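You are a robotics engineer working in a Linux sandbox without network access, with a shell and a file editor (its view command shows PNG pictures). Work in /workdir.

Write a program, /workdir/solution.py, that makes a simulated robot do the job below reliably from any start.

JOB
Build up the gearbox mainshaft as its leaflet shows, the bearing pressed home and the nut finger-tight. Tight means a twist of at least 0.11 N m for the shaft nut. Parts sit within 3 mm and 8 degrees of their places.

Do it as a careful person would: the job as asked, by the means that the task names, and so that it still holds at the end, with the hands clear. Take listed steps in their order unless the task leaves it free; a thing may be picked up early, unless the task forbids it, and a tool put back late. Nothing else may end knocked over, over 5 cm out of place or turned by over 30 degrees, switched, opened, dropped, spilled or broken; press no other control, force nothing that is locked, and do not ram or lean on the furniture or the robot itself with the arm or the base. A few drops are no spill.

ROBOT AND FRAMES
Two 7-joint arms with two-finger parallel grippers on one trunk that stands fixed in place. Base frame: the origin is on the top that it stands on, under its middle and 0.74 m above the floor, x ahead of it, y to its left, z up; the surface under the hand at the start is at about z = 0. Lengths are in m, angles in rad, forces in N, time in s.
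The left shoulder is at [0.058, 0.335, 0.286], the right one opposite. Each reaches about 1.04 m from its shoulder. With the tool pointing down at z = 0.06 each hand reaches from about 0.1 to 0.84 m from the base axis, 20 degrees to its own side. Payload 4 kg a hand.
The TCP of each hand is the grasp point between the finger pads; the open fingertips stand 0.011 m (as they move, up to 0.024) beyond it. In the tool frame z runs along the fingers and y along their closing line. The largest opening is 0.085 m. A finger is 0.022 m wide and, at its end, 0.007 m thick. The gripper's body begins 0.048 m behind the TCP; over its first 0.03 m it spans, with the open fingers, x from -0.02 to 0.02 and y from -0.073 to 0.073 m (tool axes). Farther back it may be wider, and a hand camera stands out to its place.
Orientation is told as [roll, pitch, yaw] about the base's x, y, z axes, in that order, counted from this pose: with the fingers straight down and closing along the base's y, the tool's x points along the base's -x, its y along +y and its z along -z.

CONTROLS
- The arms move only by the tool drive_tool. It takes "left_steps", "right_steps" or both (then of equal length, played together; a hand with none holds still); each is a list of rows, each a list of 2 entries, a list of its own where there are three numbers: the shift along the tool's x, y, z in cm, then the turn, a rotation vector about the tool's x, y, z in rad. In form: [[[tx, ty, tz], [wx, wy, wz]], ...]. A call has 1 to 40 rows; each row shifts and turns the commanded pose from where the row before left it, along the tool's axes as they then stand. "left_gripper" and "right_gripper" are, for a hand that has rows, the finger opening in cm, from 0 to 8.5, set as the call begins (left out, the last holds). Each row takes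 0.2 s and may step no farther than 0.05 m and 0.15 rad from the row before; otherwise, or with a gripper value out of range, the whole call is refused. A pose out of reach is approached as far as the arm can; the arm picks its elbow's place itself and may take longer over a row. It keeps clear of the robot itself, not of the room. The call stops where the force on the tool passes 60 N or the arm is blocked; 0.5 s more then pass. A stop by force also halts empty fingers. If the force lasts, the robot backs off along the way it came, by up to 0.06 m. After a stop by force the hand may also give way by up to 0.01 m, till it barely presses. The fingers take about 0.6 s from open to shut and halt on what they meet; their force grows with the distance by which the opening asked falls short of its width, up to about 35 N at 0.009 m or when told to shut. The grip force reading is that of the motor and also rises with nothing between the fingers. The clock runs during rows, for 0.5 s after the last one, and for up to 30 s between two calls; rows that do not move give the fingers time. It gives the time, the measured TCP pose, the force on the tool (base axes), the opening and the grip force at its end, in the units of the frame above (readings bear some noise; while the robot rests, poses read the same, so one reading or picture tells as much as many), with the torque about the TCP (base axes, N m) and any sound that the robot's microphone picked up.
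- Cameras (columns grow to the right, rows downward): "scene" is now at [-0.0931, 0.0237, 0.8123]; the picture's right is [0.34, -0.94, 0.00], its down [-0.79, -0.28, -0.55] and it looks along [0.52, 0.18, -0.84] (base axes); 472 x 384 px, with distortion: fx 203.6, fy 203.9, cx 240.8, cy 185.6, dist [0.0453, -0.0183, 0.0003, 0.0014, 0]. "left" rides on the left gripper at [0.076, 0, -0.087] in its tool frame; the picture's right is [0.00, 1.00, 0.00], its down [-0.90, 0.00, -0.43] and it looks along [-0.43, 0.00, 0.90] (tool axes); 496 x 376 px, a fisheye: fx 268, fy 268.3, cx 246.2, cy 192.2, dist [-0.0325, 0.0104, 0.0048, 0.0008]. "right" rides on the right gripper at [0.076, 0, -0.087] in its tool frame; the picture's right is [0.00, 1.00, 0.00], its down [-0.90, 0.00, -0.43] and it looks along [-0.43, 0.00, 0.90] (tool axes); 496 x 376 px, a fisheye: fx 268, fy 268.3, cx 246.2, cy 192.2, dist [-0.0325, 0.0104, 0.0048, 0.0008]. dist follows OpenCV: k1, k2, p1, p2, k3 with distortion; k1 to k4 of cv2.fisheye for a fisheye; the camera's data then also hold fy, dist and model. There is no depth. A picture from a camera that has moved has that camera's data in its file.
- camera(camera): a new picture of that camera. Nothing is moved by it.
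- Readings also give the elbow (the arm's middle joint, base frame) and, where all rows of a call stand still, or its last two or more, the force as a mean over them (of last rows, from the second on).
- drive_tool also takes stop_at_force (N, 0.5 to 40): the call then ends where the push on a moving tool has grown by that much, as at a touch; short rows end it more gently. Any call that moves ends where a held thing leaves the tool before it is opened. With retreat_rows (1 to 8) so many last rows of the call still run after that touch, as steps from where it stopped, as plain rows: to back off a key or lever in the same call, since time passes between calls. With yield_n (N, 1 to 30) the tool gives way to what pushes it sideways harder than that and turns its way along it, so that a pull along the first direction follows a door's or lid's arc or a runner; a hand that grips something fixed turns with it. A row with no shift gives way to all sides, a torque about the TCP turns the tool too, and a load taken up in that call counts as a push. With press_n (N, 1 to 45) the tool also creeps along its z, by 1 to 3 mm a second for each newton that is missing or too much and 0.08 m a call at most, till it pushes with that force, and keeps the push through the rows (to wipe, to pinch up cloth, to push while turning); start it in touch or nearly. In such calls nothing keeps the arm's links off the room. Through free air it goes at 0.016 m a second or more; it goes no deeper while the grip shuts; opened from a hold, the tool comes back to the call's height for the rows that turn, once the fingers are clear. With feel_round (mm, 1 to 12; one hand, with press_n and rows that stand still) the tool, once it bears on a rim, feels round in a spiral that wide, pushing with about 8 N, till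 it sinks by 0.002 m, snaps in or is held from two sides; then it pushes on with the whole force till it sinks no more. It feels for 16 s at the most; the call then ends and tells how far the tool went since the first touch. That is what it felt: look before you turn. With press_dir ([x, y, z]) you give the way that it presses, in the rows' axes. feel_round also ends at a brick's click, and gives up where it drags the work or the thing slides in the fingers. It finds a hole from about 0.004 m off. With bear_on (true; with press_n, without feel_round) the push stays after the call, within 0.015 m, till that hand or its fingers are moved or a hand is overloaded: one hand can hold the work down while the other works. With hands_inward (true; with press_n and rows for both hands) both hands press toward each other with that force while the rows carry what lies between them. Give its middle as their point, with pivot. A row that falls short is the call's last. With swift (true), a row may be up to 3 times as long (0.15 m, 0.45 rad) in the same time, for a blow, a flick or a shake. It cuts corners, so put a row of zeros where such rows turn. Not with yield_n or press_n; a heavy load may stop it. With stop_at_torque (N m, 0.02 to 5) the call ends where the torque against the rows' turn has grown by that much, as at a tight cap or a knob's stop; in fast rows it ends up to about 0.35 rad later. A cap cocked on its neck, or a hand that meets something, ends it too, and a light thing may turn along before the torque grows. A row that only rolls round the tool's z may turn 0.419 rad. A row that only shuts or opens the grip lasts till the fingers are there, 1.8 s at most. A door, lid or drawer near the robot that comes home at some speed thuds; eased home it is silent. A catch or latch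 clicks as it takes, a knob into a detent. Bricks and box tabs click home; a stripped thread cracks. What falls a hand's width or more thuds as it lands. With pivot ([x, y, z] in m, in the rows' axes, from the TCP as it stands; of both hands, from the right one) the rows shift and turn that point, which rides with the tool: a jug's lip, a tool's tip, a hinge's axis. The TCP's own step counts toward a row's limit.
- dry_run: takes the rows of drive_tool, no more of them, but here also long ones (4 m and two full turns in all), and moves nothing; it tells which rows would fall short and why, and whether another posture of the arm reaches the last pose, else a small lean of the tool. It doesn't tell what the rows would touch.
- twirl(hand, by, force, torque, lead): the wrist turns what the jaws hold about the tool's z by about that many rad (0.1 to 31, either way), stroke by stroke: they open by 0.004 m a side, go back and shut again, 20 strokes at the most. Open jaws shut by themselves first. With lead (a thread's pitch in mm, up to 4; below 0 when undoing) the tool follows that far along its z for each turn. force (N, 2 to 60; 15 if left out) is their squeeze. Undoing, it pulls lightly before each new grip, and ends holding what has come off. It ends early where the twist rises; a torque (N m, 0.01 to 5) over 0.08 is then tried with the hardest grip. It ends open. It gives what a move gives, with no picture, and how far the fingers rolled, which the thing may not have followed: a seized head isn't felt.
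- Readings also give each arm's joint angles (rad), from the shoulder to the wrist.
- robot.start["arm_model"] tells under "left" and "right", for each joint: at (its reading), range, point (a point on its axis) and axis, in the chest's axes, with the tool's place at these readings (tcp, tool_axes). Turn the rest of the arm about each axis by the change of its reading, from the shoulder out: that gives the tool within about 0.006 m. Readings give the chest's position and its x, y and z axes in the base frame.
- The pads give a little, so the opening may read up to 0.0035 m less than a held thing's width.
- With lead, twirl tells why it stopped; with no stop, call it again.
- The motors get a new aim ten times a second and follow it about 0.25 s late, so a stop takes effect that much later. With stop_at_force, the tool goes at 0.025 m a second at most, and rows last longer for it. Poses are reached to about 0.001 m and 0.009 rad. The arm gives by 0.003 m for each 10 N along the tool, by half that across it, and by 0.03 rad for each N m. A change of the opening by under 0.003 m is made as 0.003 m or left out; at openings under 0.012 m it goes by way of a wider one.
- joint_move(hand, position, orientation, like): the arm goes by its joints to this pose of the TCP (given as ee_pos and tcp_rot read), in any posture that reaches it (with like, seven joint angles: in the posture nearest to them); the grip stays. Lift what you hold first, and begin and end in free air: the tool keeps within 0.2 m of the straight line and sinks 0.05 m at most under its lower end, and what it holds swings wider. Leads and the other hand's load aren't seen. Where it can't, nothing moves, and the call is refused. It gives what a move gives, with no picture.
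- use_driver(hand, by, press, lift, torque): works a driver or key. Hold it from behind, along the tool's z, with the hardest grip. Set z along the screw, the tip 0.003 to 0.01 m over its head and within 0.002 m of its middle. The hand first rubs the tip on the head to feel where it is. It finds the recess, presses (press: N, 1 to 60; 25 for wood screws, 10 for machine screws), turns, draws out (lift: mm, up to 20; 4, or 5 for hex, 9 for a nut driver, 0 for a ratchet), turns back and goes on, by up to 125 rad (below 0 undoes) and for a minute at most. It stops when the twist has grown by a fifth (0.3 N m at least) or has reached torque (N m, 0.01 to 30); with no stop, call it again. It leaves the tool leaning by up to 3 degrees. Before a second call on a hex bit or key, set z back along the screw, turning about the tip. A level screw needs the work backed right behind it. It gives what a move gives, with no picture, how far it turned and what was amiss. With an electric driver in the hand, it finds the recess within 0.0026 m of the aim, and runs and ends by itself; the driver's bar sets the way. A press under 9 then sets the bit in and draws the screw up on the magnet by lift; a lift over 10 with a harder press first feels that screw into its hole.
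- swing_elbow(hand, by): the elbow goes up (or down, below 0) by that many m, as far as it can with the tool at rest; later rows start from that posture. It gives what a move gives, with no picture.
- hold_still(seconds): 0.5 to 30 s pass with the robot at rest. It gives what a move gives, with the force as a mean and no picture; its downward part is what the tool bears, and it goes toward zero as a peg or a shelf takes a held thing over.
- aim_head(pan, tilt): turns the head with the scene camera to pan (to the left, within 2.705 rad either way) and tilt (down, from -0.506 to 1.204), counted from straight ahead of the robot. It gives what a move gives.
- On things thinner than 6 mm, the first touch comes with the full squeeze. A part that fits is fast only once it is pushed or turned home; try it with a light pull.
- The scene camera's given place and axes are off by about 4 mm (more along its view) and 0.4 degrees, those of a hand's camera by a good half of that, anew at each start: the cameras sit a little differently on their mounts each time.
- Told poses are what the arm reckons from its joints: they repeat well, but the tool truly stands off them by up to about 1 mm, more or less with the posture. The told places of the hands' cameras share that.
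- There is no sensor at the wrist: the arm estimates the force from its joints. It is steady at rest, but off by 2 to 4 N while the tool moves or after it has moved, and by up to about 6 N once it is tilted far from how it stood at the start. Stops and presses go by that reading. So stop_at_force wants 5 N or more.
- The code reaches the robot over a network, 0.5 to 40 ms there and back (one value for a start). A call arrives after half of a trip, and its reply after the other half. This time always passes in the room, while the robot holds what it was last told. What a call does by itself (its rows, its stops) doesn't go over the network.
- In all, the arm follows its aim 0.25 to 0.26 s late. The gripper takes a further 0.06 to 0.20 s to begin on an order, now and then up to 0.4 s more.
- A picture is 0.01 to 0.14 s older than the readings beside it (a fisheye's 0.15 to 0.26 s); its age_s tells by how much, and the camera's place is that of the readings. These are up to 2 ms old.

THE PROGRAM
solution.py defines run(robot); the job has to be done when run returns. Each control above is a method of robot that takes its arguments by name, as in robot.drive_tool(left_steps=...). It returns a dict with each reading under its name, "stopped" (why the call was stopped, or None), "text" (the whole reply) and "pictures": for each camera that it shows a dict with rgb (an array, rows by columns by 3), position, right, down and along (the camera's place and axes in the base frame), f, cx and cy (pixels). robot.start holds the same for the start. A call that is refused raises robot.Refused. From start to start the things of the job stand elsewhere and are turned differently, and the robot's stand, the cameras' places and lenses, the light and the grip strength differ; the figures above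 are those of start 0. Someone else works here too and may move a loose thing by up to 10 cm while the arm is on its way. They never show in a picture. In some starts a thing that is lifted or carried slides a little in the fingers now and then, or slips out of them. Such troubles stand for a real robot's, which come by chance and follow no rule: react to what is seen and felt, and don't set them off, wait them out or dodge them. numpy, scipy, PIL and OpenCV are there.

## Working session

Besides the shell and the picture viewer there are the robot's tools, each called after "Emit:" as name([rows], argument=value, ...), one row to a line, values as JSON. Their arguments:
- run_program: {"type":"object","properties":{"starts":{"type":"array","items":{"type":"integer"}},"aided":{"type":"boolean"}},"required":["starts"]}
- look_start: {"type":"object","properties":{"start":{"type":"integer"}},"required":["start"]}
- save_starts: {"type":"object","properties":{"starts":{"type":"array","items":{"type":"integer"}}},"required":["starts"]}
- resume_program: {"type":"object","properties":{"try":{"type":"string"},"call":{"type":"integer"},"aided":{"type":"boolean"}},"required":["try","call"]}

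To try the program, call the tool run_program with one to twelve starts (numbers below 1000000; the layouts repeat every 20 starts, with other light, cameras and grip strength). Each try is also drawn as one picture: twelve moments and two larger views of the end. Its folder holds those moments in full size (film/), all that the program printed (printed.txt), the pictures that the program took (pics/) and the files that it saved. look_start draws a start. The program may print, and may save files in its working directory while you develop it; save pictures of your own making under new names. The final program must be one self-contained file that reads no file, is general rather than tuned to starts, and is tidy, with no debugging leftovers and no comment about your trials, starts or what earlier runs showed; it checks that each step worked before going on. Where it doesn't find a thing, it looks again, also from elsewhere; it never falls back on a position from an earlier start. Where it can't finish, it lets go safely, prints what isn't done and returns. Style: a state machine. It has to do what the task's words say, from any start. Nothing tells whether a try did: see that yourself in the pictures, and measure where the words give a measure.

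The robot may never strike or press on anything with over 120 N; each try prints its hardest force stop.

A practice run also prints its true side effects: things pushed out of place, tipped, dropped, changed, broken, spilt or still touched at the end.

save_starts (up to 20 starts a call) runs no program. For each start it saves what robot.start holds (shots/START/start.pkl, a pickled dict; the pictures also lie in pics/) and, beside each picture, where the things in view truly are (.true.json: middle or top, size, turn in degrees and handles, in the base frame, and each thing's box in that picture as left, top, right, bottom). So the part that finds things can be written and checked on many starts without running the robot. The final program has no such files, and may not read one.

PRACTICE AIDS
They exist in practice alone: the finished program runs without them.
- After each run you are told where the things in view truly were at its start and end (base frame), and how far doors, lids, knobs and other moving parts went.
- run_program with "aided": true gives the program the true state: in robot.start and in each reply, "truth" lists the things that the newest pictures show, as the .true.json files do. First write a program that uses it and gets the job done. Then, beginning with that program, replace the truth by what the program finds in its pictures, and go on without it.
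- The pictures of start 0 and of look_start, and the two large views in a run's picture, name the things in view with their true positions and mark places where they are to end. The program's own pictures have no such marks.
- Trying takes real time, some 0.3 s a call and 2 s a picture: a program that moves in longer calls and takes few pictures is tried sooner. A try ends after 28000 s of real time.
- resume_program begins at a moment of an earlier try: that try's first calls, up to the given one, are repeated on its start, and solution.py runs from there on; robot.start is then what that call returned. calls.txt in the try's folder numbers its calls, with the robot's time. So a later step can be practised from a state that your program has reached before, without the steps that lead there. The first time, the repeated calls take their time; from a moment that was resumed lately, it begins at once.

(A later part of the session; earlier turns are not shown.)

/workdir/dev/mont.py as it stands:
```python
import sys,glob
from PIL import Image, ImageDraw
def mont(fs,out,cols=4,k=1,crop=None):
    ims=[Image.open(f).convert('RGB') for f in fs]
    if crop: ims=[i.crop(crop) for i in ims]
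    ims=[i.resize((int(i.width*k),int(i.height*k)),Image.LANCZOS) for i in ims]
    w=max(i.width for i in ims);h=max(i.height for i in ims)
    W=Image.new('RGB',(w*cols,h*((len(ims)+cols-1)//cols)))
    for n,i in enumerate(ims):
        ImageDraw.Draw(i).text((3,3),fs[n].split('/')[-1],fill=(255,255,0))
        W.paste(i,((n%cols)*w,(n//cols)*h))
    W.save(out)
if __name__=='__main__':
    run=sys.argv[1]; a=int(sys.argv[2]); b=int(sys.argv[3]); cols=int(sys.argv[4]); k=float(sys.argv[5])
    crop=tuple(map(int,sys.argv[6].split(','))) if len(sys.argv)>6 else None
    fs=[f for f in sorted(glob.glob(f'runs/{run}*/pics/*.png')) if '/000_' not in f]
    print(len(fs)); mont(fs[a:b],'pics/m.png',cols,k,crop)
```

View /workdir/pics/m.png

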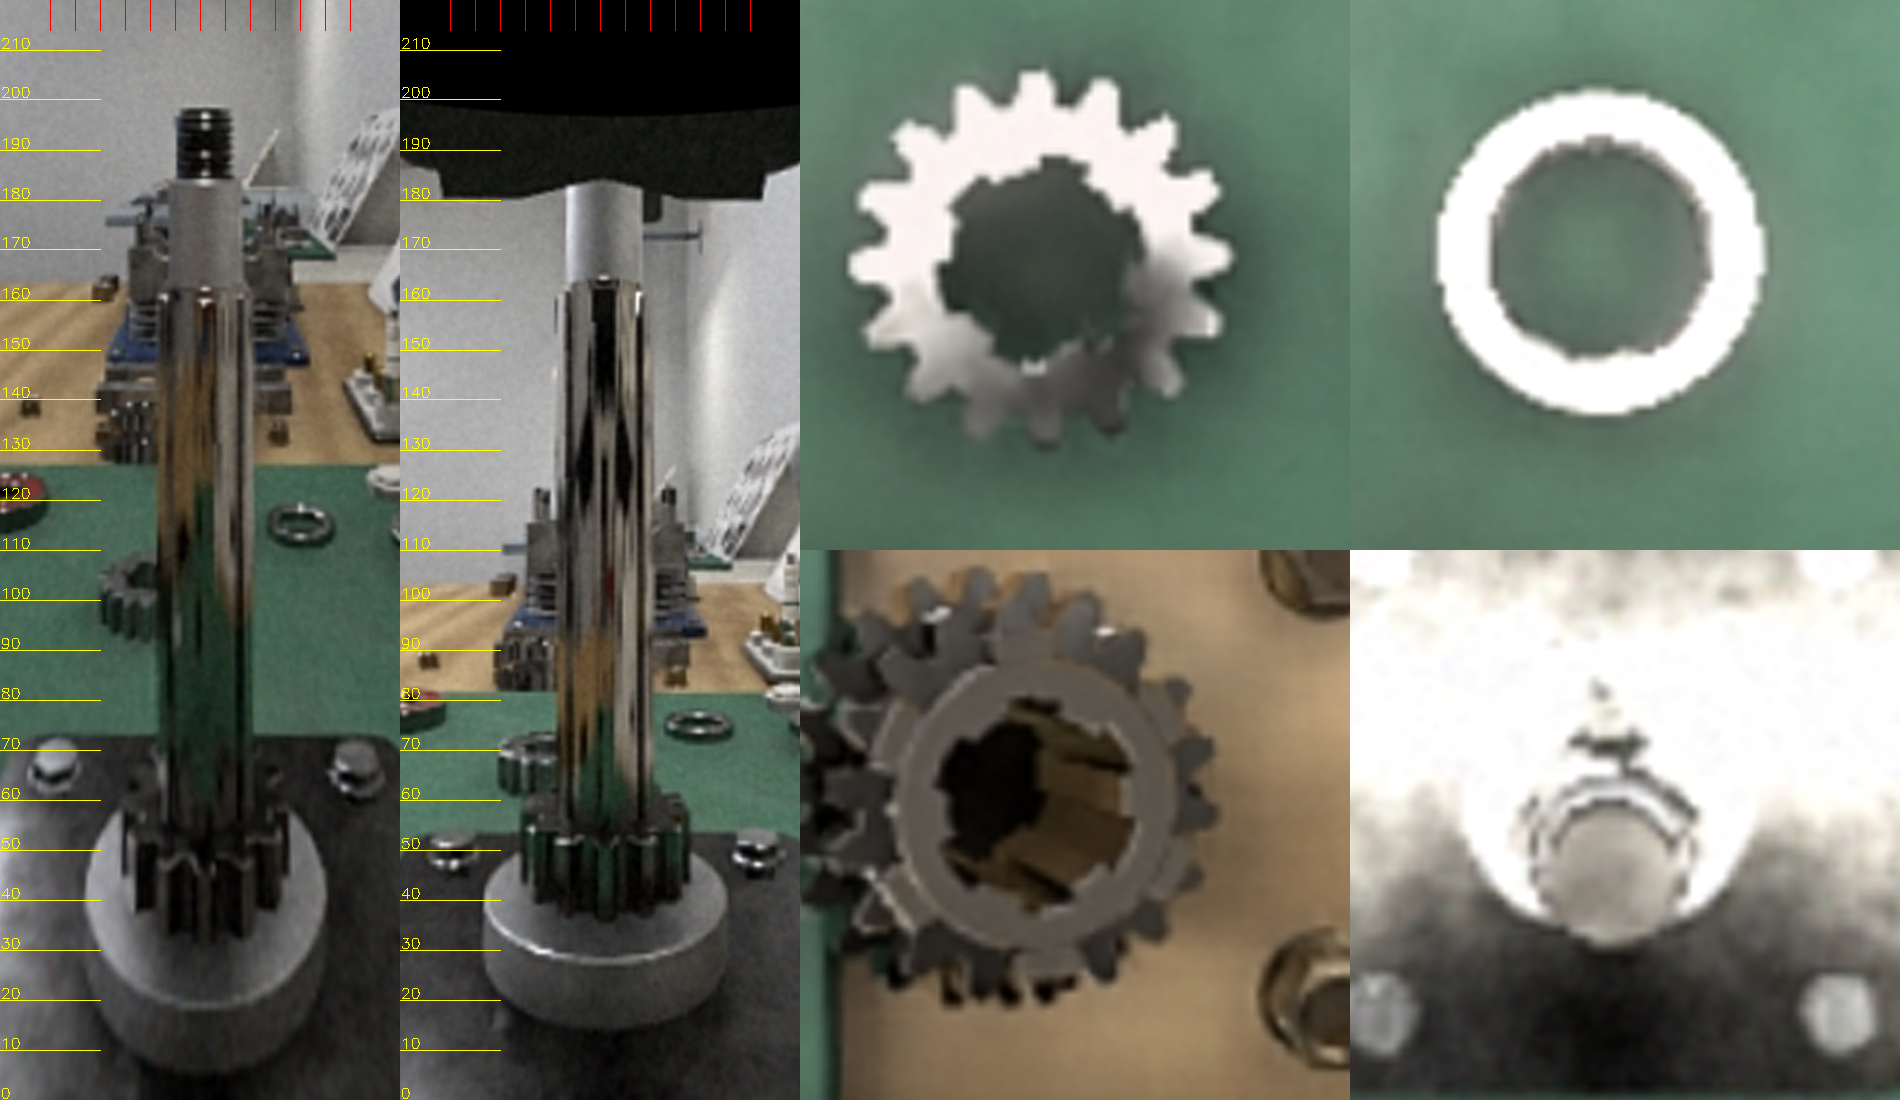

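```bash
cd /workdir; cat > dev/base.py <<'E'
import numpy as np, pickle, json, time
from scipy.spatial.transform import Rotation as Rot
np.set_printoptions(precision=4,suppress=True,linewidth=200)
R0 = np.diag([-1.0, 1.0, -1.0])
CAM = np.array([0.076,0,-0.087])
def rpy(r,p,y): return Rot.from_euler('xyz',[r,p,y]).as_matrix() @ R0
def tip(g): return 0.011+np.sqrt(0.0567**2-(g/2-0.0055)**2)-0.043
LOG=[]
class Arm:
    def __init__(s, robot, side):
        s.robot=robot; s.side=side; s.read(robot.start); s.sync()
    def read(s,r):
        s.last=r
        s.mp=np.array(r[s.side+'_ee_pos']); s.mR=rpy(*r[s.side+'_tcp_rot'])
        s.F=np.array(r[s.side+'_contact_force']); s.T=np.array(r[s.side+'_torque']); s.gap=r[s.side+'_finger_gap']; s.gf=r[s.side+'_grasp_force']
    def sync(s): s.p=s.mp.copy(); s.R=s.mR.copy()
    def show(s,tag=''):
        r=s.last
        known=('t:','left_','right_','chest','head','left joints','right joints')
        extra=[l for l in r['text'].split('\n') if not l.startswith(known)]
        print(f"{tag:10s} t={r['t']} p={s.mp*1000} err={(s.mp-s.p)*1000} rerr={Rot.from_matrix(s.mR@s.R.T).as_rotvec()} F={s.F} T={s.T} gap={s.gap} gf={s.gf}",r['stopped'] or '',extra or '')
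    def rows(s,p,R,step=0.045,turn=0.14):
        p=np.array(p,float)
        w=Rot.from_matrix(s.R.T@R).as_rotvec()
        n=max(1,int(np.ceil(max(np.linalg.norm(p-s.p)/step,np.linalg.norm(w)/turn))))
        rows=[]; Rc=s.R
        for i in range(n):
            rows.append([list(map(float,Rc.T@(p-s.p)/n*100)),list(map(float,w/n))])
            Rc=Rc@Rot.from_rotvec(w/n).as_matrix()
        return rows
    def go(s,p=None,R=None,grip=None,step=0.045,turn=0.14,rest=0,tag='',**kw):
        if R is None: R=s.R
        if p is None: p=s.p
        rows=s.rows(p,R,step,turn)+[[[0,0,0],[0,0,0]]]*rest
        for i in range(0,len(rows),40):
            a={s.side+'_steps':rows[i:i+40]}
            if grip is not None: a[s.side+'_gripper']=grip*100
            r=s.robot.drive_tool(**a,**kw)
            if r['stopped']: break
        s.read(r); s.p=np.array(p,float); s.R=R
        s.show(tag)
        if r['stopped'] or 'press_n' in kw: s.sync()
        return r
    def snap(s,tag='',cam=None,names=()):
        r=s.robot.camera(camera=cam or s.side)
        LOG.append((tag,s.last,r))
        for t in r.get('truth',[]):
            if t['name'] in names: print('     truth',tag,t['name'],t['centre'],t['yaw'],t['tilt'],t['foot_top_z'])
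        return r
def dump(): pickle.dump(LOG,open('log.pkl','wb'))
E
cat dev/base.py > solution.py; cat >> solution.py <<'E'
def run(robot):
    L=Arm(robot,'left'); A=Arm(robot,'right')
    print(robot.start['truth'][:2])
    L.go([0.35,0.45,0.35])
    R=rpy(0,0,0)
    A.go([0.23,-0.11,0.2],R); A.go(); A.go(rest=5)
    for d in ([.001,0,0],[.0005,0,0],[-.0005,0,0],[-.0005,0,0],[0,.001,0],[0,-.0005,0],[0,0,.0005]):
        A.go(A.p+d,tag=str(d))
    for g in (0.085,0.06,0.04,0.02):
        A.go([0.23,-0.11,0.045],grip=g,rest=3)
        A.go([0.23,-0.11,0.0],stop_at_force=6,step=0.002,tag='touch'); print(tip(g))
        A.go(rest=2,tag='rest')
    A.go([0.23,-0.11,0.08])
    P=np.array([0.358,-0.163,0.012])
    A.go(P+[0,0,0.07],grip=0.05,rest=2); A.snap()
    A.go(P+[0,0,tip(0.032)+0.001],step=0.02,rest=2)
    A.go(grip=0.0,rest=3,tag='grip'); A.snap()
    A.go(P+[0,0,0.24],tag='lift'); A.snap(names=['thrust collar'])
    S=np.array([0.315,0.05,0])
    A.go(S+[0,0,0.235],rest=2); A.snap(names=['thrust collar'])
    for z in (0.215,0.195,0.175,0.16,0.14):
        r=A.go(S+[0,0,z],stop_at_force=8,step=0.004,tag='down'); A.snap(names=['thrust collar'])
        if r['stopped']: break
    A.go(A.p+[0,0,0.002])
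    A.go(grip=0.05,rest=3,tag='open'); A.snap(names=['thrust collar'])
    A.go(S+[0,0,0.26]); A.snap(names=['thrust collar'])
    dump()
E
```

```text
(no output)
```

Emit:
run_program(starts=[3], aided=true)

```text
start 3: the program ran to its end; ended at 54 s after 48 calls; force stops 0; side effects: none; picture: runs/005_start3/film.png
truly, at the start (base frame, m): thrust collar middle [0.358, 0.244, 0.015], turned -104.0 degrees; bronze bush middle [0.291, -0.085, 0.02], turned 156.0 degrees; large golden gear middle [0.194, 0.139, 0.019], turned -151.0 degrees; thrust collar middle [0.41, 0.223, 0.022], turned -90.0 degrees; double sliding gear middle [0.278, 0.34, 0.02], turned 5.0 degrees; thrust collar middle [0.358, -0.163, 0.015], turned -93.0 degrees; bronze bush middle [0.373, -0.054, 0.02], turned -53.0 degrees; black gear middle [0.143, -0.046, 0.014], turned -88.0 degrees; small splined gear middle [0.293, 0.185, 0.019], turned 47.0 degrees; thrust collar middle [0.41, -0.185, 0.022], turned -90.0 degrees; seal sleeve middle [0.297, -0.163, 0.017], turned -133.0 degrees; ball bearing middle [0.217, 0.261, 0.018], turned -148.0 degrees; shaft nut middle [0.313, -0.294, 0.006], turned 170.0 degrees; burnt armature middle [0.39, -0.304, 0.06], turned -90.0 degrees; mainshaft leaflet middle [0.571, -0.001, 0.133], turned -90.0 degrees; new armature middle [0.39, -0.376, 0.06], turned -90.0 degrees
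truly, at the end (base frame, m): thrust collar middle [0.358, 0.244, 0.015], turned -104.0 degrees; bronze bush middle [0.291, -0.085, 0.02], turned 156.0 degrees; large golden gear middle [0.194, 0.139, 0.019], turned -151.0 degrees; thrust collar middle [0.41, 0.223, 0.022], turned -90.0 degrees; double sliding gear middle [0.278, 0.34, 0.02], turned 5.0 degrees; thrust collar middle [0.315, 0.05, 0.061], turned -98.0 degrees; bronze bush middle [0.373, -0.054, 0.02], turned -53.0 degrees; black gear middle [0.143, -0.046, 0.014], turned -88.0 degrees; small splined gear middle [0.293, 0.185, 0.019], turned 47.0 degrees; thrust collar middle [0.41, -0.185, 0.022], turned -90.0 degrees; seal sleeve middle [0.297, -0.163, 0.017], turned -133.0 degrees; ball bearing middle [0.217, 0.261, 0.018], turned -148.0 degrees; shaft nut middle [0.313, -0.294, 0.006], turned 170.0 degrees; gearbox mainshaft middle [0.315, 0.05, 0.104], turned -90.0 degrees; mainshaft leaflet middle [0.571, -0.001, 0.133], turned -90.0 degrees; spark plug middle [0.437, 0.392, 0.048], turned -90.0 degrees
0321 gf=30.9  
     truth  thrust collar [0.358, 0.244, 0.015] -104.0 0 [0.012, 0.018]
     truth  thrust collar [0.41, 0.223, 0.022] -90.0 0 [0.019, 0.025]
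     truth  thrust collar [0.315, 0.05, 0.154] -94.0 0 [0.151, 0.157]
     truth  thrust collar [0.41, -0.185, 0.022] -90.0 0 [0.019, 0.025]
down       t=48.2 p=[315.   49.6 161.3] err=[ 0.  -0.4  1.3] rerr=[ 0.    -0.004  0.   ] F=[-0.2  2.2  0.5] T=[-0.22 -0.01  0.07] gap=0.0321 gf=30.6  
     truth  thrust collar [0.358, 0.244, 0.015] -104.0 0 [0.012, 0.018]
     truth  thrust collar [0.41, 0.223, 0.022] -90.0 0 [0.019, 0.025]
     truth  thrust collar [0.315, 0.05, 0.139] -94.0 0 [0.136, 0.142]
     truth  thrust collar [0.41, -0.185, 0.022] -90.0 0 [0.019, 0.025]
down       t=49.9 p=[315.4  49.7 147.9] err=[ 0.4 -0.3  7.9] rerr=[ 0.    -0.002  0.   ] F=[0.2 0.7 1.3] T=[-0.02 -0.06 -0.03] gap=0.0321 gf=30.8 stopped in row 5 (right hand): the force on the tool changed by as much as was asked; the commanded pose now lies on the row's line, as far along as the tool got ["stopped in row 5 (right hand): the force on the tool changed by as much as was asked; the commanded pose now lies on the row's line, as far along as the tool got"]
     truth  thrust collar [0.358, 0.244, 0.015] -104.0 0 [0.012, 0.018]
     truth  thrust collar [0.41, 0.223, 0.022] -90.0 0 [0.019, 0.025]
     truth  thrust collar [0.315, 0.05, 0.126] -94.0 0 [0.123, 0.129]
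     truth  thrust collar [0.41, -0.185, 0.022] -90.0 0 [0.019, 0.025]
           t=50.7 p=[315.2  49.8 149.7] err=[-0.2  0.1 -0.2] rerr=[ 0.    -0.002  0.   ] F=[0.3 0.8 0.2] T=[-0.04 -0.05 -0.04] gap=0.0321 gf=30.6  
open       t=52.4 p=[315.2  49.8 149.7] err=[-0.2  0.1 -0.2] rerr=[ 0.    -0.002  0.   ] F=[0.4 0.2 0.5] T=[-0.02 -0.06 -0.04] gap=0.0497 gf=0.0  
     truth  thrust collar [0.358, 0.244, 0.015] -104.0 0 [0.012, 0.018]
     truth  thrust collar [0.41, 0.223, 0.022] -90.0 0 [0.019, 0.025]
     truth  thrust collar [0.315, 0.05, 0.061] -98.0 0 [0.058, 0.064]
     truth  thrust collar [0.41, -0.185, 0.022] -90.0 0 [0.019, 0.025]
           t=53.6 p=[314.3  49.7 259.8] err=[-0.7 -0.3 -0.2] rerr=[ 0.002 -0.002  0.002] F=[ 0.6 -0.2 -1.6] T=[-0.04  0.09  0.02] gap=0.0497 gf=0.1  
     truth  thrust collar [0.358, 0.244, 0.015] -104.0 0 [0.012, 0.018]
     truth  thrust collar [0.41, 0.223, 0.022] -90.0 0 [0.019, 0.025]
     truth  thrust collar [0.315, 0.05, 0.061] -98.0 0 [0.058, 0.064]
     truth  thrust collar [0.41, -0.185, 0.022] -90.0 0 [0.019, 0.025]
```

```bash
cd /workdir; grep -v truth runs/005_start3/printed.txt | cut -c1-190; python3 dev/mont.py 005 0 12 4 1
```

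```text
[{'name': 'thrust collar', 'centre': [0.358, 0.244, 0.015], 'size': [0.032, 0.032, 0.006], 'yaw': -104.0, 'tilt': 0, 'foot_top_z': [0.012, 0.018]}, {'name': 'bronze bush', 'centre': [0.291, 
           t=3.4 p=[349.1 451.2 350. ] err=[-0.9  1.2  0. ] rerr=[-0.005 -0.004  0.002] F=[ 0.4  1.9 -0.4] T=[-0.2  -0.06 -0.07] gap=0.0853 gf=0.1  
           t=5.2 p=[ 229.8 -110.3  200.1] err=[-0.2 -0.3  0.1] rerr=[ 0.    -0.002  0.002] F=[ 0.2 -1.  -0.5] T=[0.12 0.05 0.04] gap=0.0853 gf=0.0  
           t=6.0 p=[ 230.  -110.2  200.1] err=[ 0.  -0.2  0.1] rerr=[0.    0.    0.002] F=[ 0.4 -1.  -0.5] T=[0.13 0.05 0.02] gap=0.0853 gf=0.1  
           t=7.7 p=[ 230.  -110.3  200.1] err=[ 0.  -0.3  0.1] rerr=[0.    0.    0.002] F=[ 0.3 -1.1 -0.6] T=[0.14 0.04 0.01] gap=0.0853 gf=0.0  
[0.001, 0, 0] t=8.4 p=[ 231.2 -110.   199.9] err=[ 0.2  0.  -0.1] rerr=[0.    0.    0.002] F=[ 0.  -1.1 -0.8] T=[ 0.07 -0.04  0.06] gap=0.0853 gf=0.0  
[0.0005, 0, 0] t=9.1 p=[ 231.1 -110.   199.9] err=[-0.4  0.  -0.1] rerr=[0.    0.    0.002] F=[ 0.  -1.2 -1. ] T=[ 0.08 -0.05  0.07] gap=0.0853 gf=0.0  
[-0.0005, 0, 0] t=9.8 p=[ 231.1 -110.   199.9] err=[ 0.1  0.  -0.1] rerr=[0.    0.    0.002] F=[-0.1 -1.3 -0.9] T=[ 0.08 -0.04  0.08] gap=0.0853 gf=0.1  
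[-0.0005, 0, 0] t=10.6 p=[ 231.1 -110.   199.9] err=[ 0.6  0.  -0.1] rerr=[0.    0.    0.002] F=[-0.1 -1.2 -0.8] T=[ 0.08 -0.04  0.08] gap=0.0853 gf=0.0  
[0, 0.001, 0] t=11.3 p=[ 231.  -109.   199.9] err=[ 0.5  0.  -0.1] rerr=[0.    0.    0.002] F=[ 0.1 -1.  -0.7] T=[ 0.06 -0.08  0.12] gap=0.0853 gf=0.1  
[0, -0.0005, 0] t=12.0 p=[ 230.9 -109.1  199.8] err=[ 0.4  0.4 -0.2] rerr=[0.    0.    0.002] F=[-0.1 -1.  -0.5] T=[ 0.05 -0.11  0.11] gap=0.0853 gf=0.1  
[0, 0, 0.0005] t=12.8 p=[ 230.9 -109.1  201.1] err=[0.4 0.4 0.6] rerr=[0. 0. 0.] F=[ 0.  -1.  -0.6] T=[ 0.05 -0.06  0.01] gap=0.0853 gf=0.0  
           t=14.7 p=[ 229.6 -110.5   45.1] err=[-0.4 -0.5  0.1] rerr=[0.    0.    0.002] F=[ 0.2  0.2 -0.3] T=[-0.02 -0.01 -0.06] gap=0.0853 gf=0.0  
touch      t=17.9 p=[ 230.3 -109.6   23. ] err=[ 0.3  0.4 23. ] rerr=[0. 0. 0.] F=[-2.6  1.8  0.1] T=[-0.28 -0.22  0.09] gap=0.0853 gf=0.4 stopped in row 13 (right hand): the force on the to
0.010963821990134903
rest       t=19.0 p=[ 230.4 -109.6   23. ] err=[0.1 0.  0. ] rerr=[0. 0. 0.] F=[-2.5  1.7 -0.2] T=[-0.3  -0.22  0.08] gap=0.0853 gf=0.1  
           t=20.4 p=[ 230.1 -109.6   44.5] err=[ 0.1  0.4 -0.5] rerr=[0.    0.    0.002] F=[-1.9  0.7  0. ] T=[-0.17 -0.28  0.  ] gap=0.0599 gf=0.1  
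touch      t=22.8 p=[ 230.1 -109.6   30.8] err=[ 0.1  0.4 30.8] rerr=[0.    0.    0.002] F=[-2.4  0.   1.9] T=[-0.06 -0.37  0.03] gap=0.0599 gf=0.5 stopped in row 9 (right hand): the force o
0.019133550629699098
rest       t=23.9 p=[ 230.2 -109.6   30.8] err=[0.1 0.  0. ] rerr=[0. 0. 0.] F=[-2.7  0.1  1.5] T=[-0.06 -0.37  0.05] gap=0.0605 gf=0.1  
           t=25.2 p=[ 229.6 -110.6   45.2] err=[-0.4 -0.6  0.2] rerr=[0. 0. 0.] F=[-0.4  1.4  1.3] T=[-0.29 -0.1   0.05] gap=0.0405 gf=0.0  
touch      t=27.3 p=[ 229.5 -110.3   34.3] err=[-0.5 -0.3 34.3] rerr=[0. 0. 0.] F=[0.4 0.1 1.1] T=[-0.02  0.08 -0.01] gap=0.0405 gf=0.4 stopped in row 8 (right hand): the force on the tool c
0.022814596596162237
rest       t=28.4 p=[ 229.5 -110.3   34.3] err=[0. 0. 0.] rerr=[0. 0. 0.] F=[ 0.2 -0.1  0.5] T=[-0.01  0.08  0.  ] gap=0.0405 gf=0.4  
           t=29.8 p=[ 230.2 -110.    45.3] err=[0.2 0.  0.3] rerr=[-0.     0.002  0.   ] F=[-0.2 -0.4 -2.1] T=[-0.02 -0.12  0.06] gap=0.0205 gf=0.0  
touch      t=31.6 p=[ 230.2 -109.8   36.1] err=[ 0.2  0.2 36.1] rerr=[-0.     0.002  0.   ] F=[-0.4 -0.6  0.4] T=[0.06 0.05 0.12] gap=0.02 gf=0.1 stopped in row 6 (right hand): the force on 
0.0245211464851873
rest       t=32.7 p=[ 230.4 -109.8   36.1] err=[0.2 0.  0. ] rerr=[0. 0. 0.] F=[-0.1 -0.6 -0.3] T=[0.07 0.04 0.12] gap=0.0205 gf=0.0  
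           t=33.5 p=[ 230.3 -110.2   80.2] err=[ 0.3 -0.2  0.2] rerr=[ 0.    -0.004  0.   ] F=[ 0.2  1.  -0.6] T=[-0.21 -0.08 -0.05] gap=0.0205 gf=0.0  
           t=35.2 p=[ 358.2 -164.5   82.4] err=[ 0.2 -1.5  0.4] rerr=[ 0.    -0.002  0.   ] F=[-0.1  1.2 -0.3] T=[-0.15 -0.13 -0.08] gap=0.0505 gf=0.1  
           t=36.7 p=[ 357.8 -163.6   37.1] err=[-0.2    -0.6     0.3807] rerr=[ 0.    -0.004  0.   ] F=[0.8 1.8 0.6] T=[-0.35  0.    0.1 ] gap=0.0505 gf=0.0  
grip       t=38.5 p=[ 357.9 -163.7   37.3] err=[-0.1    -0.7     0.5807] rerr=[ 0.    -0.004  0.   ] F=[1.  1.2 0.9] T=[-0.25  0.05  0.11] gap=0.0321 gf=30.1  
lift       t=40.0 p=[ 357.4 -163.6  252.2] err=[-0.6 -0.6  0.2] rerr=[ 0.002 -0.004  0.   ] F=[-0.9  0.8 -0.8] T=[-0.06 -0.15 -0.02] gap=0.0321 gf=30.8  
           t=42.0 p=[314.7  49.3 235.1] err=[-0.3 -0.7  0.1] rerr=[ 0.    -0.004  0.002] F=[-0.2 -0.2 -1.1] T=[ 0.   -0.08  0.1 ] gap=0.0321 gf=30.8  
down       t=43.5 p=[315.1  49.5 215. ] err=[ 0.1 -0.5  0. ] rerr=[ 0.    -0.004  0.002] F=[1.  0.1 1.4] T=[-0.09  0.16  0.01] gap=0.0321 gf=30.9  
down       t=45.1 p=[314.8  49.5 195.5] err=[-0.2 -0.5  0.5] rerr=[ 0.    -0.002  0.   ] F=[-1.3  0.5  0.1] T=[-0.04 -0.19 -0.08] gap=0.0321 gf=30.1  
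down       t=46.8 p=[315.   49.7 175.7] err=[ 0.  -0.3  0.7] rerr=[ 0.    -0.002  0.   ] F=[0.3 0.9 0.7] T=[ 0.01  0.02 -0.05] gap=0.0321 gf=30.9  
down       t=48.2 p=[315.   49.6 161.3] err=[ 0.  -0.4  1.3] rerr=[ 0.    -0.004  0.   ] F=[-0.2  2.2  0.5] T=[-0.22 -0.01  0.07] gap=0.0321 gf=30.6  
down       t=49.9 p=[315.4  49.7 147.9] err=[ 0.4 -0.3  7.9] rerr=[ 0.    -0.002  0.   ] F=[0.2 0.7 1.3] T=[-0.02 -0.06 -0.03] gap=0.0321 gf=30.8 stopped in row 5 (right hand): the force on 
           t=50.7 p=[315.2  49.8 149.7] err=[-0.2  0.1 -0.2] rerr=[ 0.    -0.002  0.   ] F=[0.3 0.8 0.2] T=[-0.04 -0.05 -0.04] gap=0.0321 gf=30.6  
open       t=52.4 p=[315.2  49.8 149.7] err=[-0.2  0.1 -0.2] rerr=[ 0.    -0.002  0.   ] F=[0.4 0.2 0.5] T=[-0.02 -0.06 -0.04] gap=0.0497 gf=0.0  
           t=53.6 p=[314.3  49.7 259.8] err=[-0.7 -0.3 -0.2] rerr=[ 0.002 -0.002  0.002] F=[ 0.6 -0.2 -1.6] T=[-0.04  0.09  0.02] gap=0.0497 gf=0.1  
11
```

View /workdir/pics/m.png

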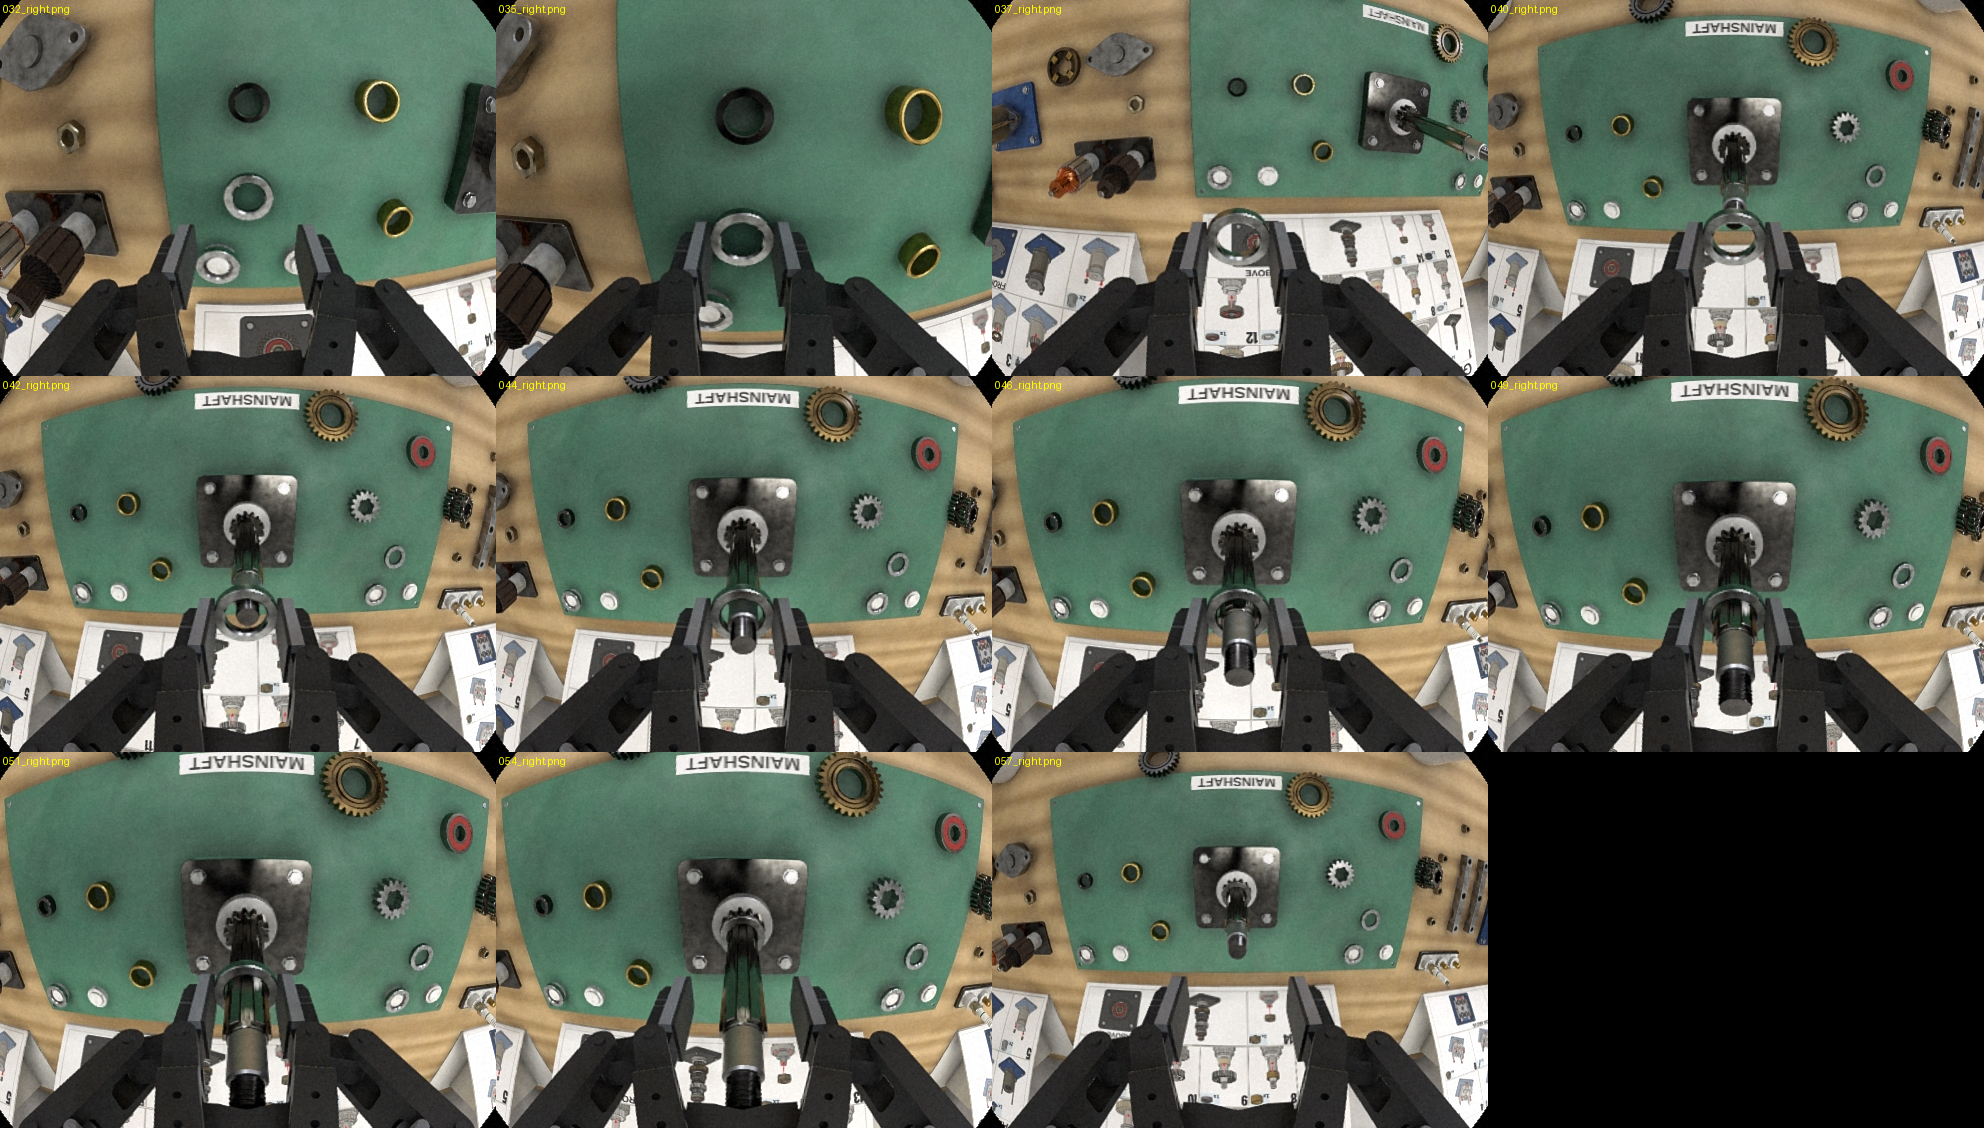

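```bash
cd /workdir; sed -i "s/r\['stopped'\] or '',extra or '')/(r['stopped'] or '')[:60],[e for e in extra if e!=r['stopped']] or '')/" dev/base.py
cat dev/base.py > solution.py; cat >> solution.py <<'E'
PARTS=[('thrust collar',0.032,0.006,0.058),('bronze bush',0.026,0.015,0.064),('large golden gear',0.058,0.014,0.064),('thrust collar',0.032,0.006,0.079),
('double sliding gear',0.043,0.034,0.085),('thrust collar',0.032,0.006,0.119),('bronze bush',0.026,0.015,0.125),('black gear',0.051,0.014,0.125),('small splined gear',0.038,0.014,0.140),
('thrust collar',0.032,0.006,0.154),('ball bearing',0.042,0.011,0.160),('seal sleeve',0.023,0.010,0.171),('shaft nut',0.022,0.011,0.181)]
def run(robot):
    L=Arm(robot,'left'); Rr=Arm(robot,'right')
    things=list(robot.start['truth'])
    S=np.array([0.365,0.25,0])
    Rr.go([0.35,-0.3,0.35])
    A=L
    def stack(tag):
        r=A.snap(tag)
        for t in r['truth']:
            if np.hypot(t['centre'][0]-S[0],t['centre'][1]-S[1])<0.03 and t['name']!='gearbox mainshaft': print('     truth',tag,t['name'],t['centre'],t['yaw'],t['tilt'],t['foot_top_z'])
    for name,w,h,seat in PARTS:
        t=[t for t in things if t['name']==name][0]; things.remove(t)
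        print('=====',name,t)
        P=np.array(t['centre']); foot,top=t['foot_top_z']
        yaw=0; dy=0
        if name in('double sliding gear','small splined gear'):
            dy=np.radians((-90-t['yaw']+30)%60-30)
        if name=='shaft nut':
            yaw=np.radians((t['yaw']+30)%60-30)
        R=rpy(0,0,yaw)
        depth=min(h-0.001,0.012)
        if name=='double sliding gear': depth=0.012
        off=tip(w)-depth+h     # TCP above foot
        A.go([P[0],P[1],0.26],R,grip=min(0.085,w+0.016))
        A.go([P[0],P[1],foot+off+0.03]); A.go([P[0],P[1],foot+off],step=0.015,rest=1)
        A.go(grip=0,rest=3,tag='grip')
        e=A.mp-A.p
        A.go([P[0],P[1],0.26])
        R=rpy(0,0,yaw+dy)
        A.go(S+[e[0],e[1],0.2+off],R,rest=1); A.snap('over')
        zend=max(seat+off+0.0005,0.152)
        r=A.go(S+[e[0],e[1],zend],stop_at_force=8,step=0.004,tag='down'); print('   foot at',A.mp[2]-off)
        if r['stopped']:
            stack('stopped')
            if name=='shaft nut':
                break
            r=A.go(rest=10,press_n=10 if name!='ball bearing' else 30,tag='press'); print('   foot at',A.mp[2]-off)
        A.go(grip=min(0.085,w+0.012),rest=3,tag='open')
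        A.go(S+[0,0,0.26]); stack('end')
    dump()
E
```

```text
(no output)
```

Emit:
run_program(starts=[0], aided=true)

```text
start 0: the program ran to its end; ended at 215 s after 144 calls; force stops 0; side effects: none; picture: runs/006_start0/film.png
truly, at the start (base frame, m): thrust collar middle [0.46, 0.485, 0.022], turned -90.0 degrees; bronze bush middle [0.522, 0.426, 0.008], turned 58.0 degrees; large golden gear middle [0.368, 0.401, 0.019], turned -160.0 degrees; thrust collar middle [0.378, 0.475, 0.015], turned -94.0 degrees; double sliding gear middle [0.245, 0.312, 0.029], turned 92.0 degrees; thrust collar middle [0.445, 0.163, 0.015], turned -79.0 degrees; bronze bush middle [0.377, -0.068, 0.008], turned 41.0 degrees; black gear middle [0.381, 0.065, 0.019], turned -11.0 degrees; small splined gear middle [0.454, 0.229, 0.019], turned -95.0 degrees; thrust collar middle [0.459, 0.014, 0.022], turned -94.0 degrees; seal sleeve middle [0.217, 0.224, 0.017], turned 89.0 degrees; ball bearing middle [0.25, 0.152, 0.018], turned -57.0 degrees; shaft nut middle [0.274, 0.221, 0.018], turned 153.0 degrees; spark plug middle [0.487, 0.592, 0.048], turned -90.0 degrees; burnt armature middle [0.44, -0.104, 0.06], turned -90.0 degrees; dowel pin middle [0.487, 0.63, 0.021], turned -90.0 degrees
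truly, at the end (base frame, m): large golden gear middle [0.365, 0.25, 0.071], turned -157.0 degrees; thrust collar middle [0.365, 0.251, 0.082], turned -103.0 degrees; double sliding gear middle [0.245, 0.312, 0.029], turned 92.0 degrees; thrust collar middle [0.445, 0.163, 0.015], turned -79.0 degrees; bronze bush middle [0.377, -0.068, 0.008], turned 41.0 degrees; black gear middle [0.381, 0.065, 0.019], turned -11.0 degrees; small splined gear middle [0.454, 0.229, 0.019], turned -95.0 degrees; thrust collar middle [0.459, 0.014, 0.022], turned -94.0 degrees; seal sleeve middle [0.217, 0.224, 0.017], turned 89.0 degrees; ball bearing middle [0.25, 0.152, 0.018], turned -57.0 degrees; shaft nut middle [0.274, 0.221, 0.018], turned 153.0 degrees; starter case middle [0.355, -0.335, 0.071], turned -90.0 degrees; new armature middle [0.44, -0.176, 0.06], turned -90.0 degrees; brush plate middle [0.295, -0.205, 0.006], turned -90.0 degrees; burnt armature middle [0.44, -0.104, 0.06], turned -90.0 degrees; gearbox mainshaft middle [0.365, 0.25, 0.104], turned -90.0 degrees
=[  1.3     65.4    153.8184] rerr=[-0.004  0.002 -0.002] F=[ 2.5 -0.7 -1.1] T=[0.24 0.31 0.06] gap=0.0348 gf=0.1  
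           t=202.3 p=[365.4 315.7 414.1] err=[  0.4  65.7 154.1] rerr=[ 0.     0.    -0.002] F=[-0.7  1.2 -1.2] T=[ 0.1  -0.05  0.01] gap=0.0348 gf=0.1  
     truth end thrust collar [0.365, 0.25, 0.061] -89.0 0 [0.058, 0.064]
     truth end bronze bush [0.365, 0.25, 0.072] 57.0 0 [0.064, 0.079]
     truth end large golden gear [0.365, 0.25, 0.071] -157.0 0 [0.064, 0.078]
     truth end thrust collar [0.365, 0.251, 0.082] -103.0 0 [0.079, 0.085]
===== shaft nut {'name': 'shaft nut', 'centre': [0.274, 0.221, 0.018], 'size': [0.025, 0.022, 0.011], 'yaw': 153.0, 'tilt': 0, 'foot_top_z': [0.012, 0.023]}
           t=203.7 p=[274.1 286.8 413.8] err=[  0.1  65.8 153.8] rerr=[-0.0059 -0.0071 -0.0068] F=[ 1.1 -1.2 -1.6] T=[ 0.53  0.33 -0.09] gap=0.0381 gf=0.0  
           t=205.2 p=[274.5 286.6 221.8] err=[  0.5     65.6    154.3674] rerr=[-0.0054  0.0005 -0.0058] F=[-1.9 -0.6  0.4] T=[ 0.26 -0.25  0.15] gap=0.0381 gf=0.1  
           t=206.3 p=[274.1 286.4 192.2] err=[  0.1     65.4    154.7674] rerr=[-0.0054 -0.0017 -0.0058] F=[-0.9 -1.7  0.2] T=[ 0.31 -0.12  0.05] gap=0.0381 gf=0.1  
grip       t=208.0 p=[274.1 286.4 192.2] err=[  0.1     65.4    154.7674] rerr=[-0.0054 -0.0017 -0.0058] F=[-0.8 -1.8  0.2] T=[ 0.33 -0.09  0.06] gap=0.0 gf=28.6  
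           t=209.6 p=[274.1 287.1 413.9] err=[  0.1  66.1 153.9] rerr=[-0.0032 -0.0062 -0.0048] F=[ 0.9 -0.4 -0.7] T=[0.05 0.19 0.1 ] gap=0.0 gf=27.7  
           t=211.1 p=[366.5 381.2 379.3] err=[  1.4     65.8    153.8674] rerr=[-0.0063 -0.0013 -0.0048] F=[-0.1 -0.1  0.1] T=[0.09 0.03 0.05] gap=0.0 gf=27.9  
down       t=212.6 p=[365.8 380.9 361. ] err=[  0.7     65.5    154.0674] rerr=[-0.0054 -0.0017 -0.0048] F=[-0.7  1.4  0. ] T=[ 0.13 -0.08  0.08] gap=0.0 gf=28.5  
   foot at 0.3355673853166451
open       t=214.3 p=[365.8 380.9 361. ] err=[  0.7     65.5    154.0674] rerr=[-0.0054 -0.0017 -0.0048] F=[-0.7  1.4  0.1] T=[ 0.15 -0.07  0.09] gap=0.034 gf=0.1  
           t=215.2 p=[365.6 316.  413.8] err=[  0.6  66.  153.8] rerr=[-0.0018 -0.0036 -0.0048] F=[-0.8 -0.6 -0.2] T=[ 0.12 -0.04  0.1 ] gap=0.034 gf=0.0  
     truth end thrust collar [0.365, 0.25, 0.061] -89.0 0 [0.058, 0.064]
     truth end bronze bush [0.365, 0.25, 0.072] 57.0 0 [0.064, 0.079]
     truth end large golden gear [0.365, 0.25, 0.071] -157.0 0 [0.064, 0.078]
     truth end thrust collar [0.365, 0.251, 0.082] -103.0 0 [0.079, 0.085]
```

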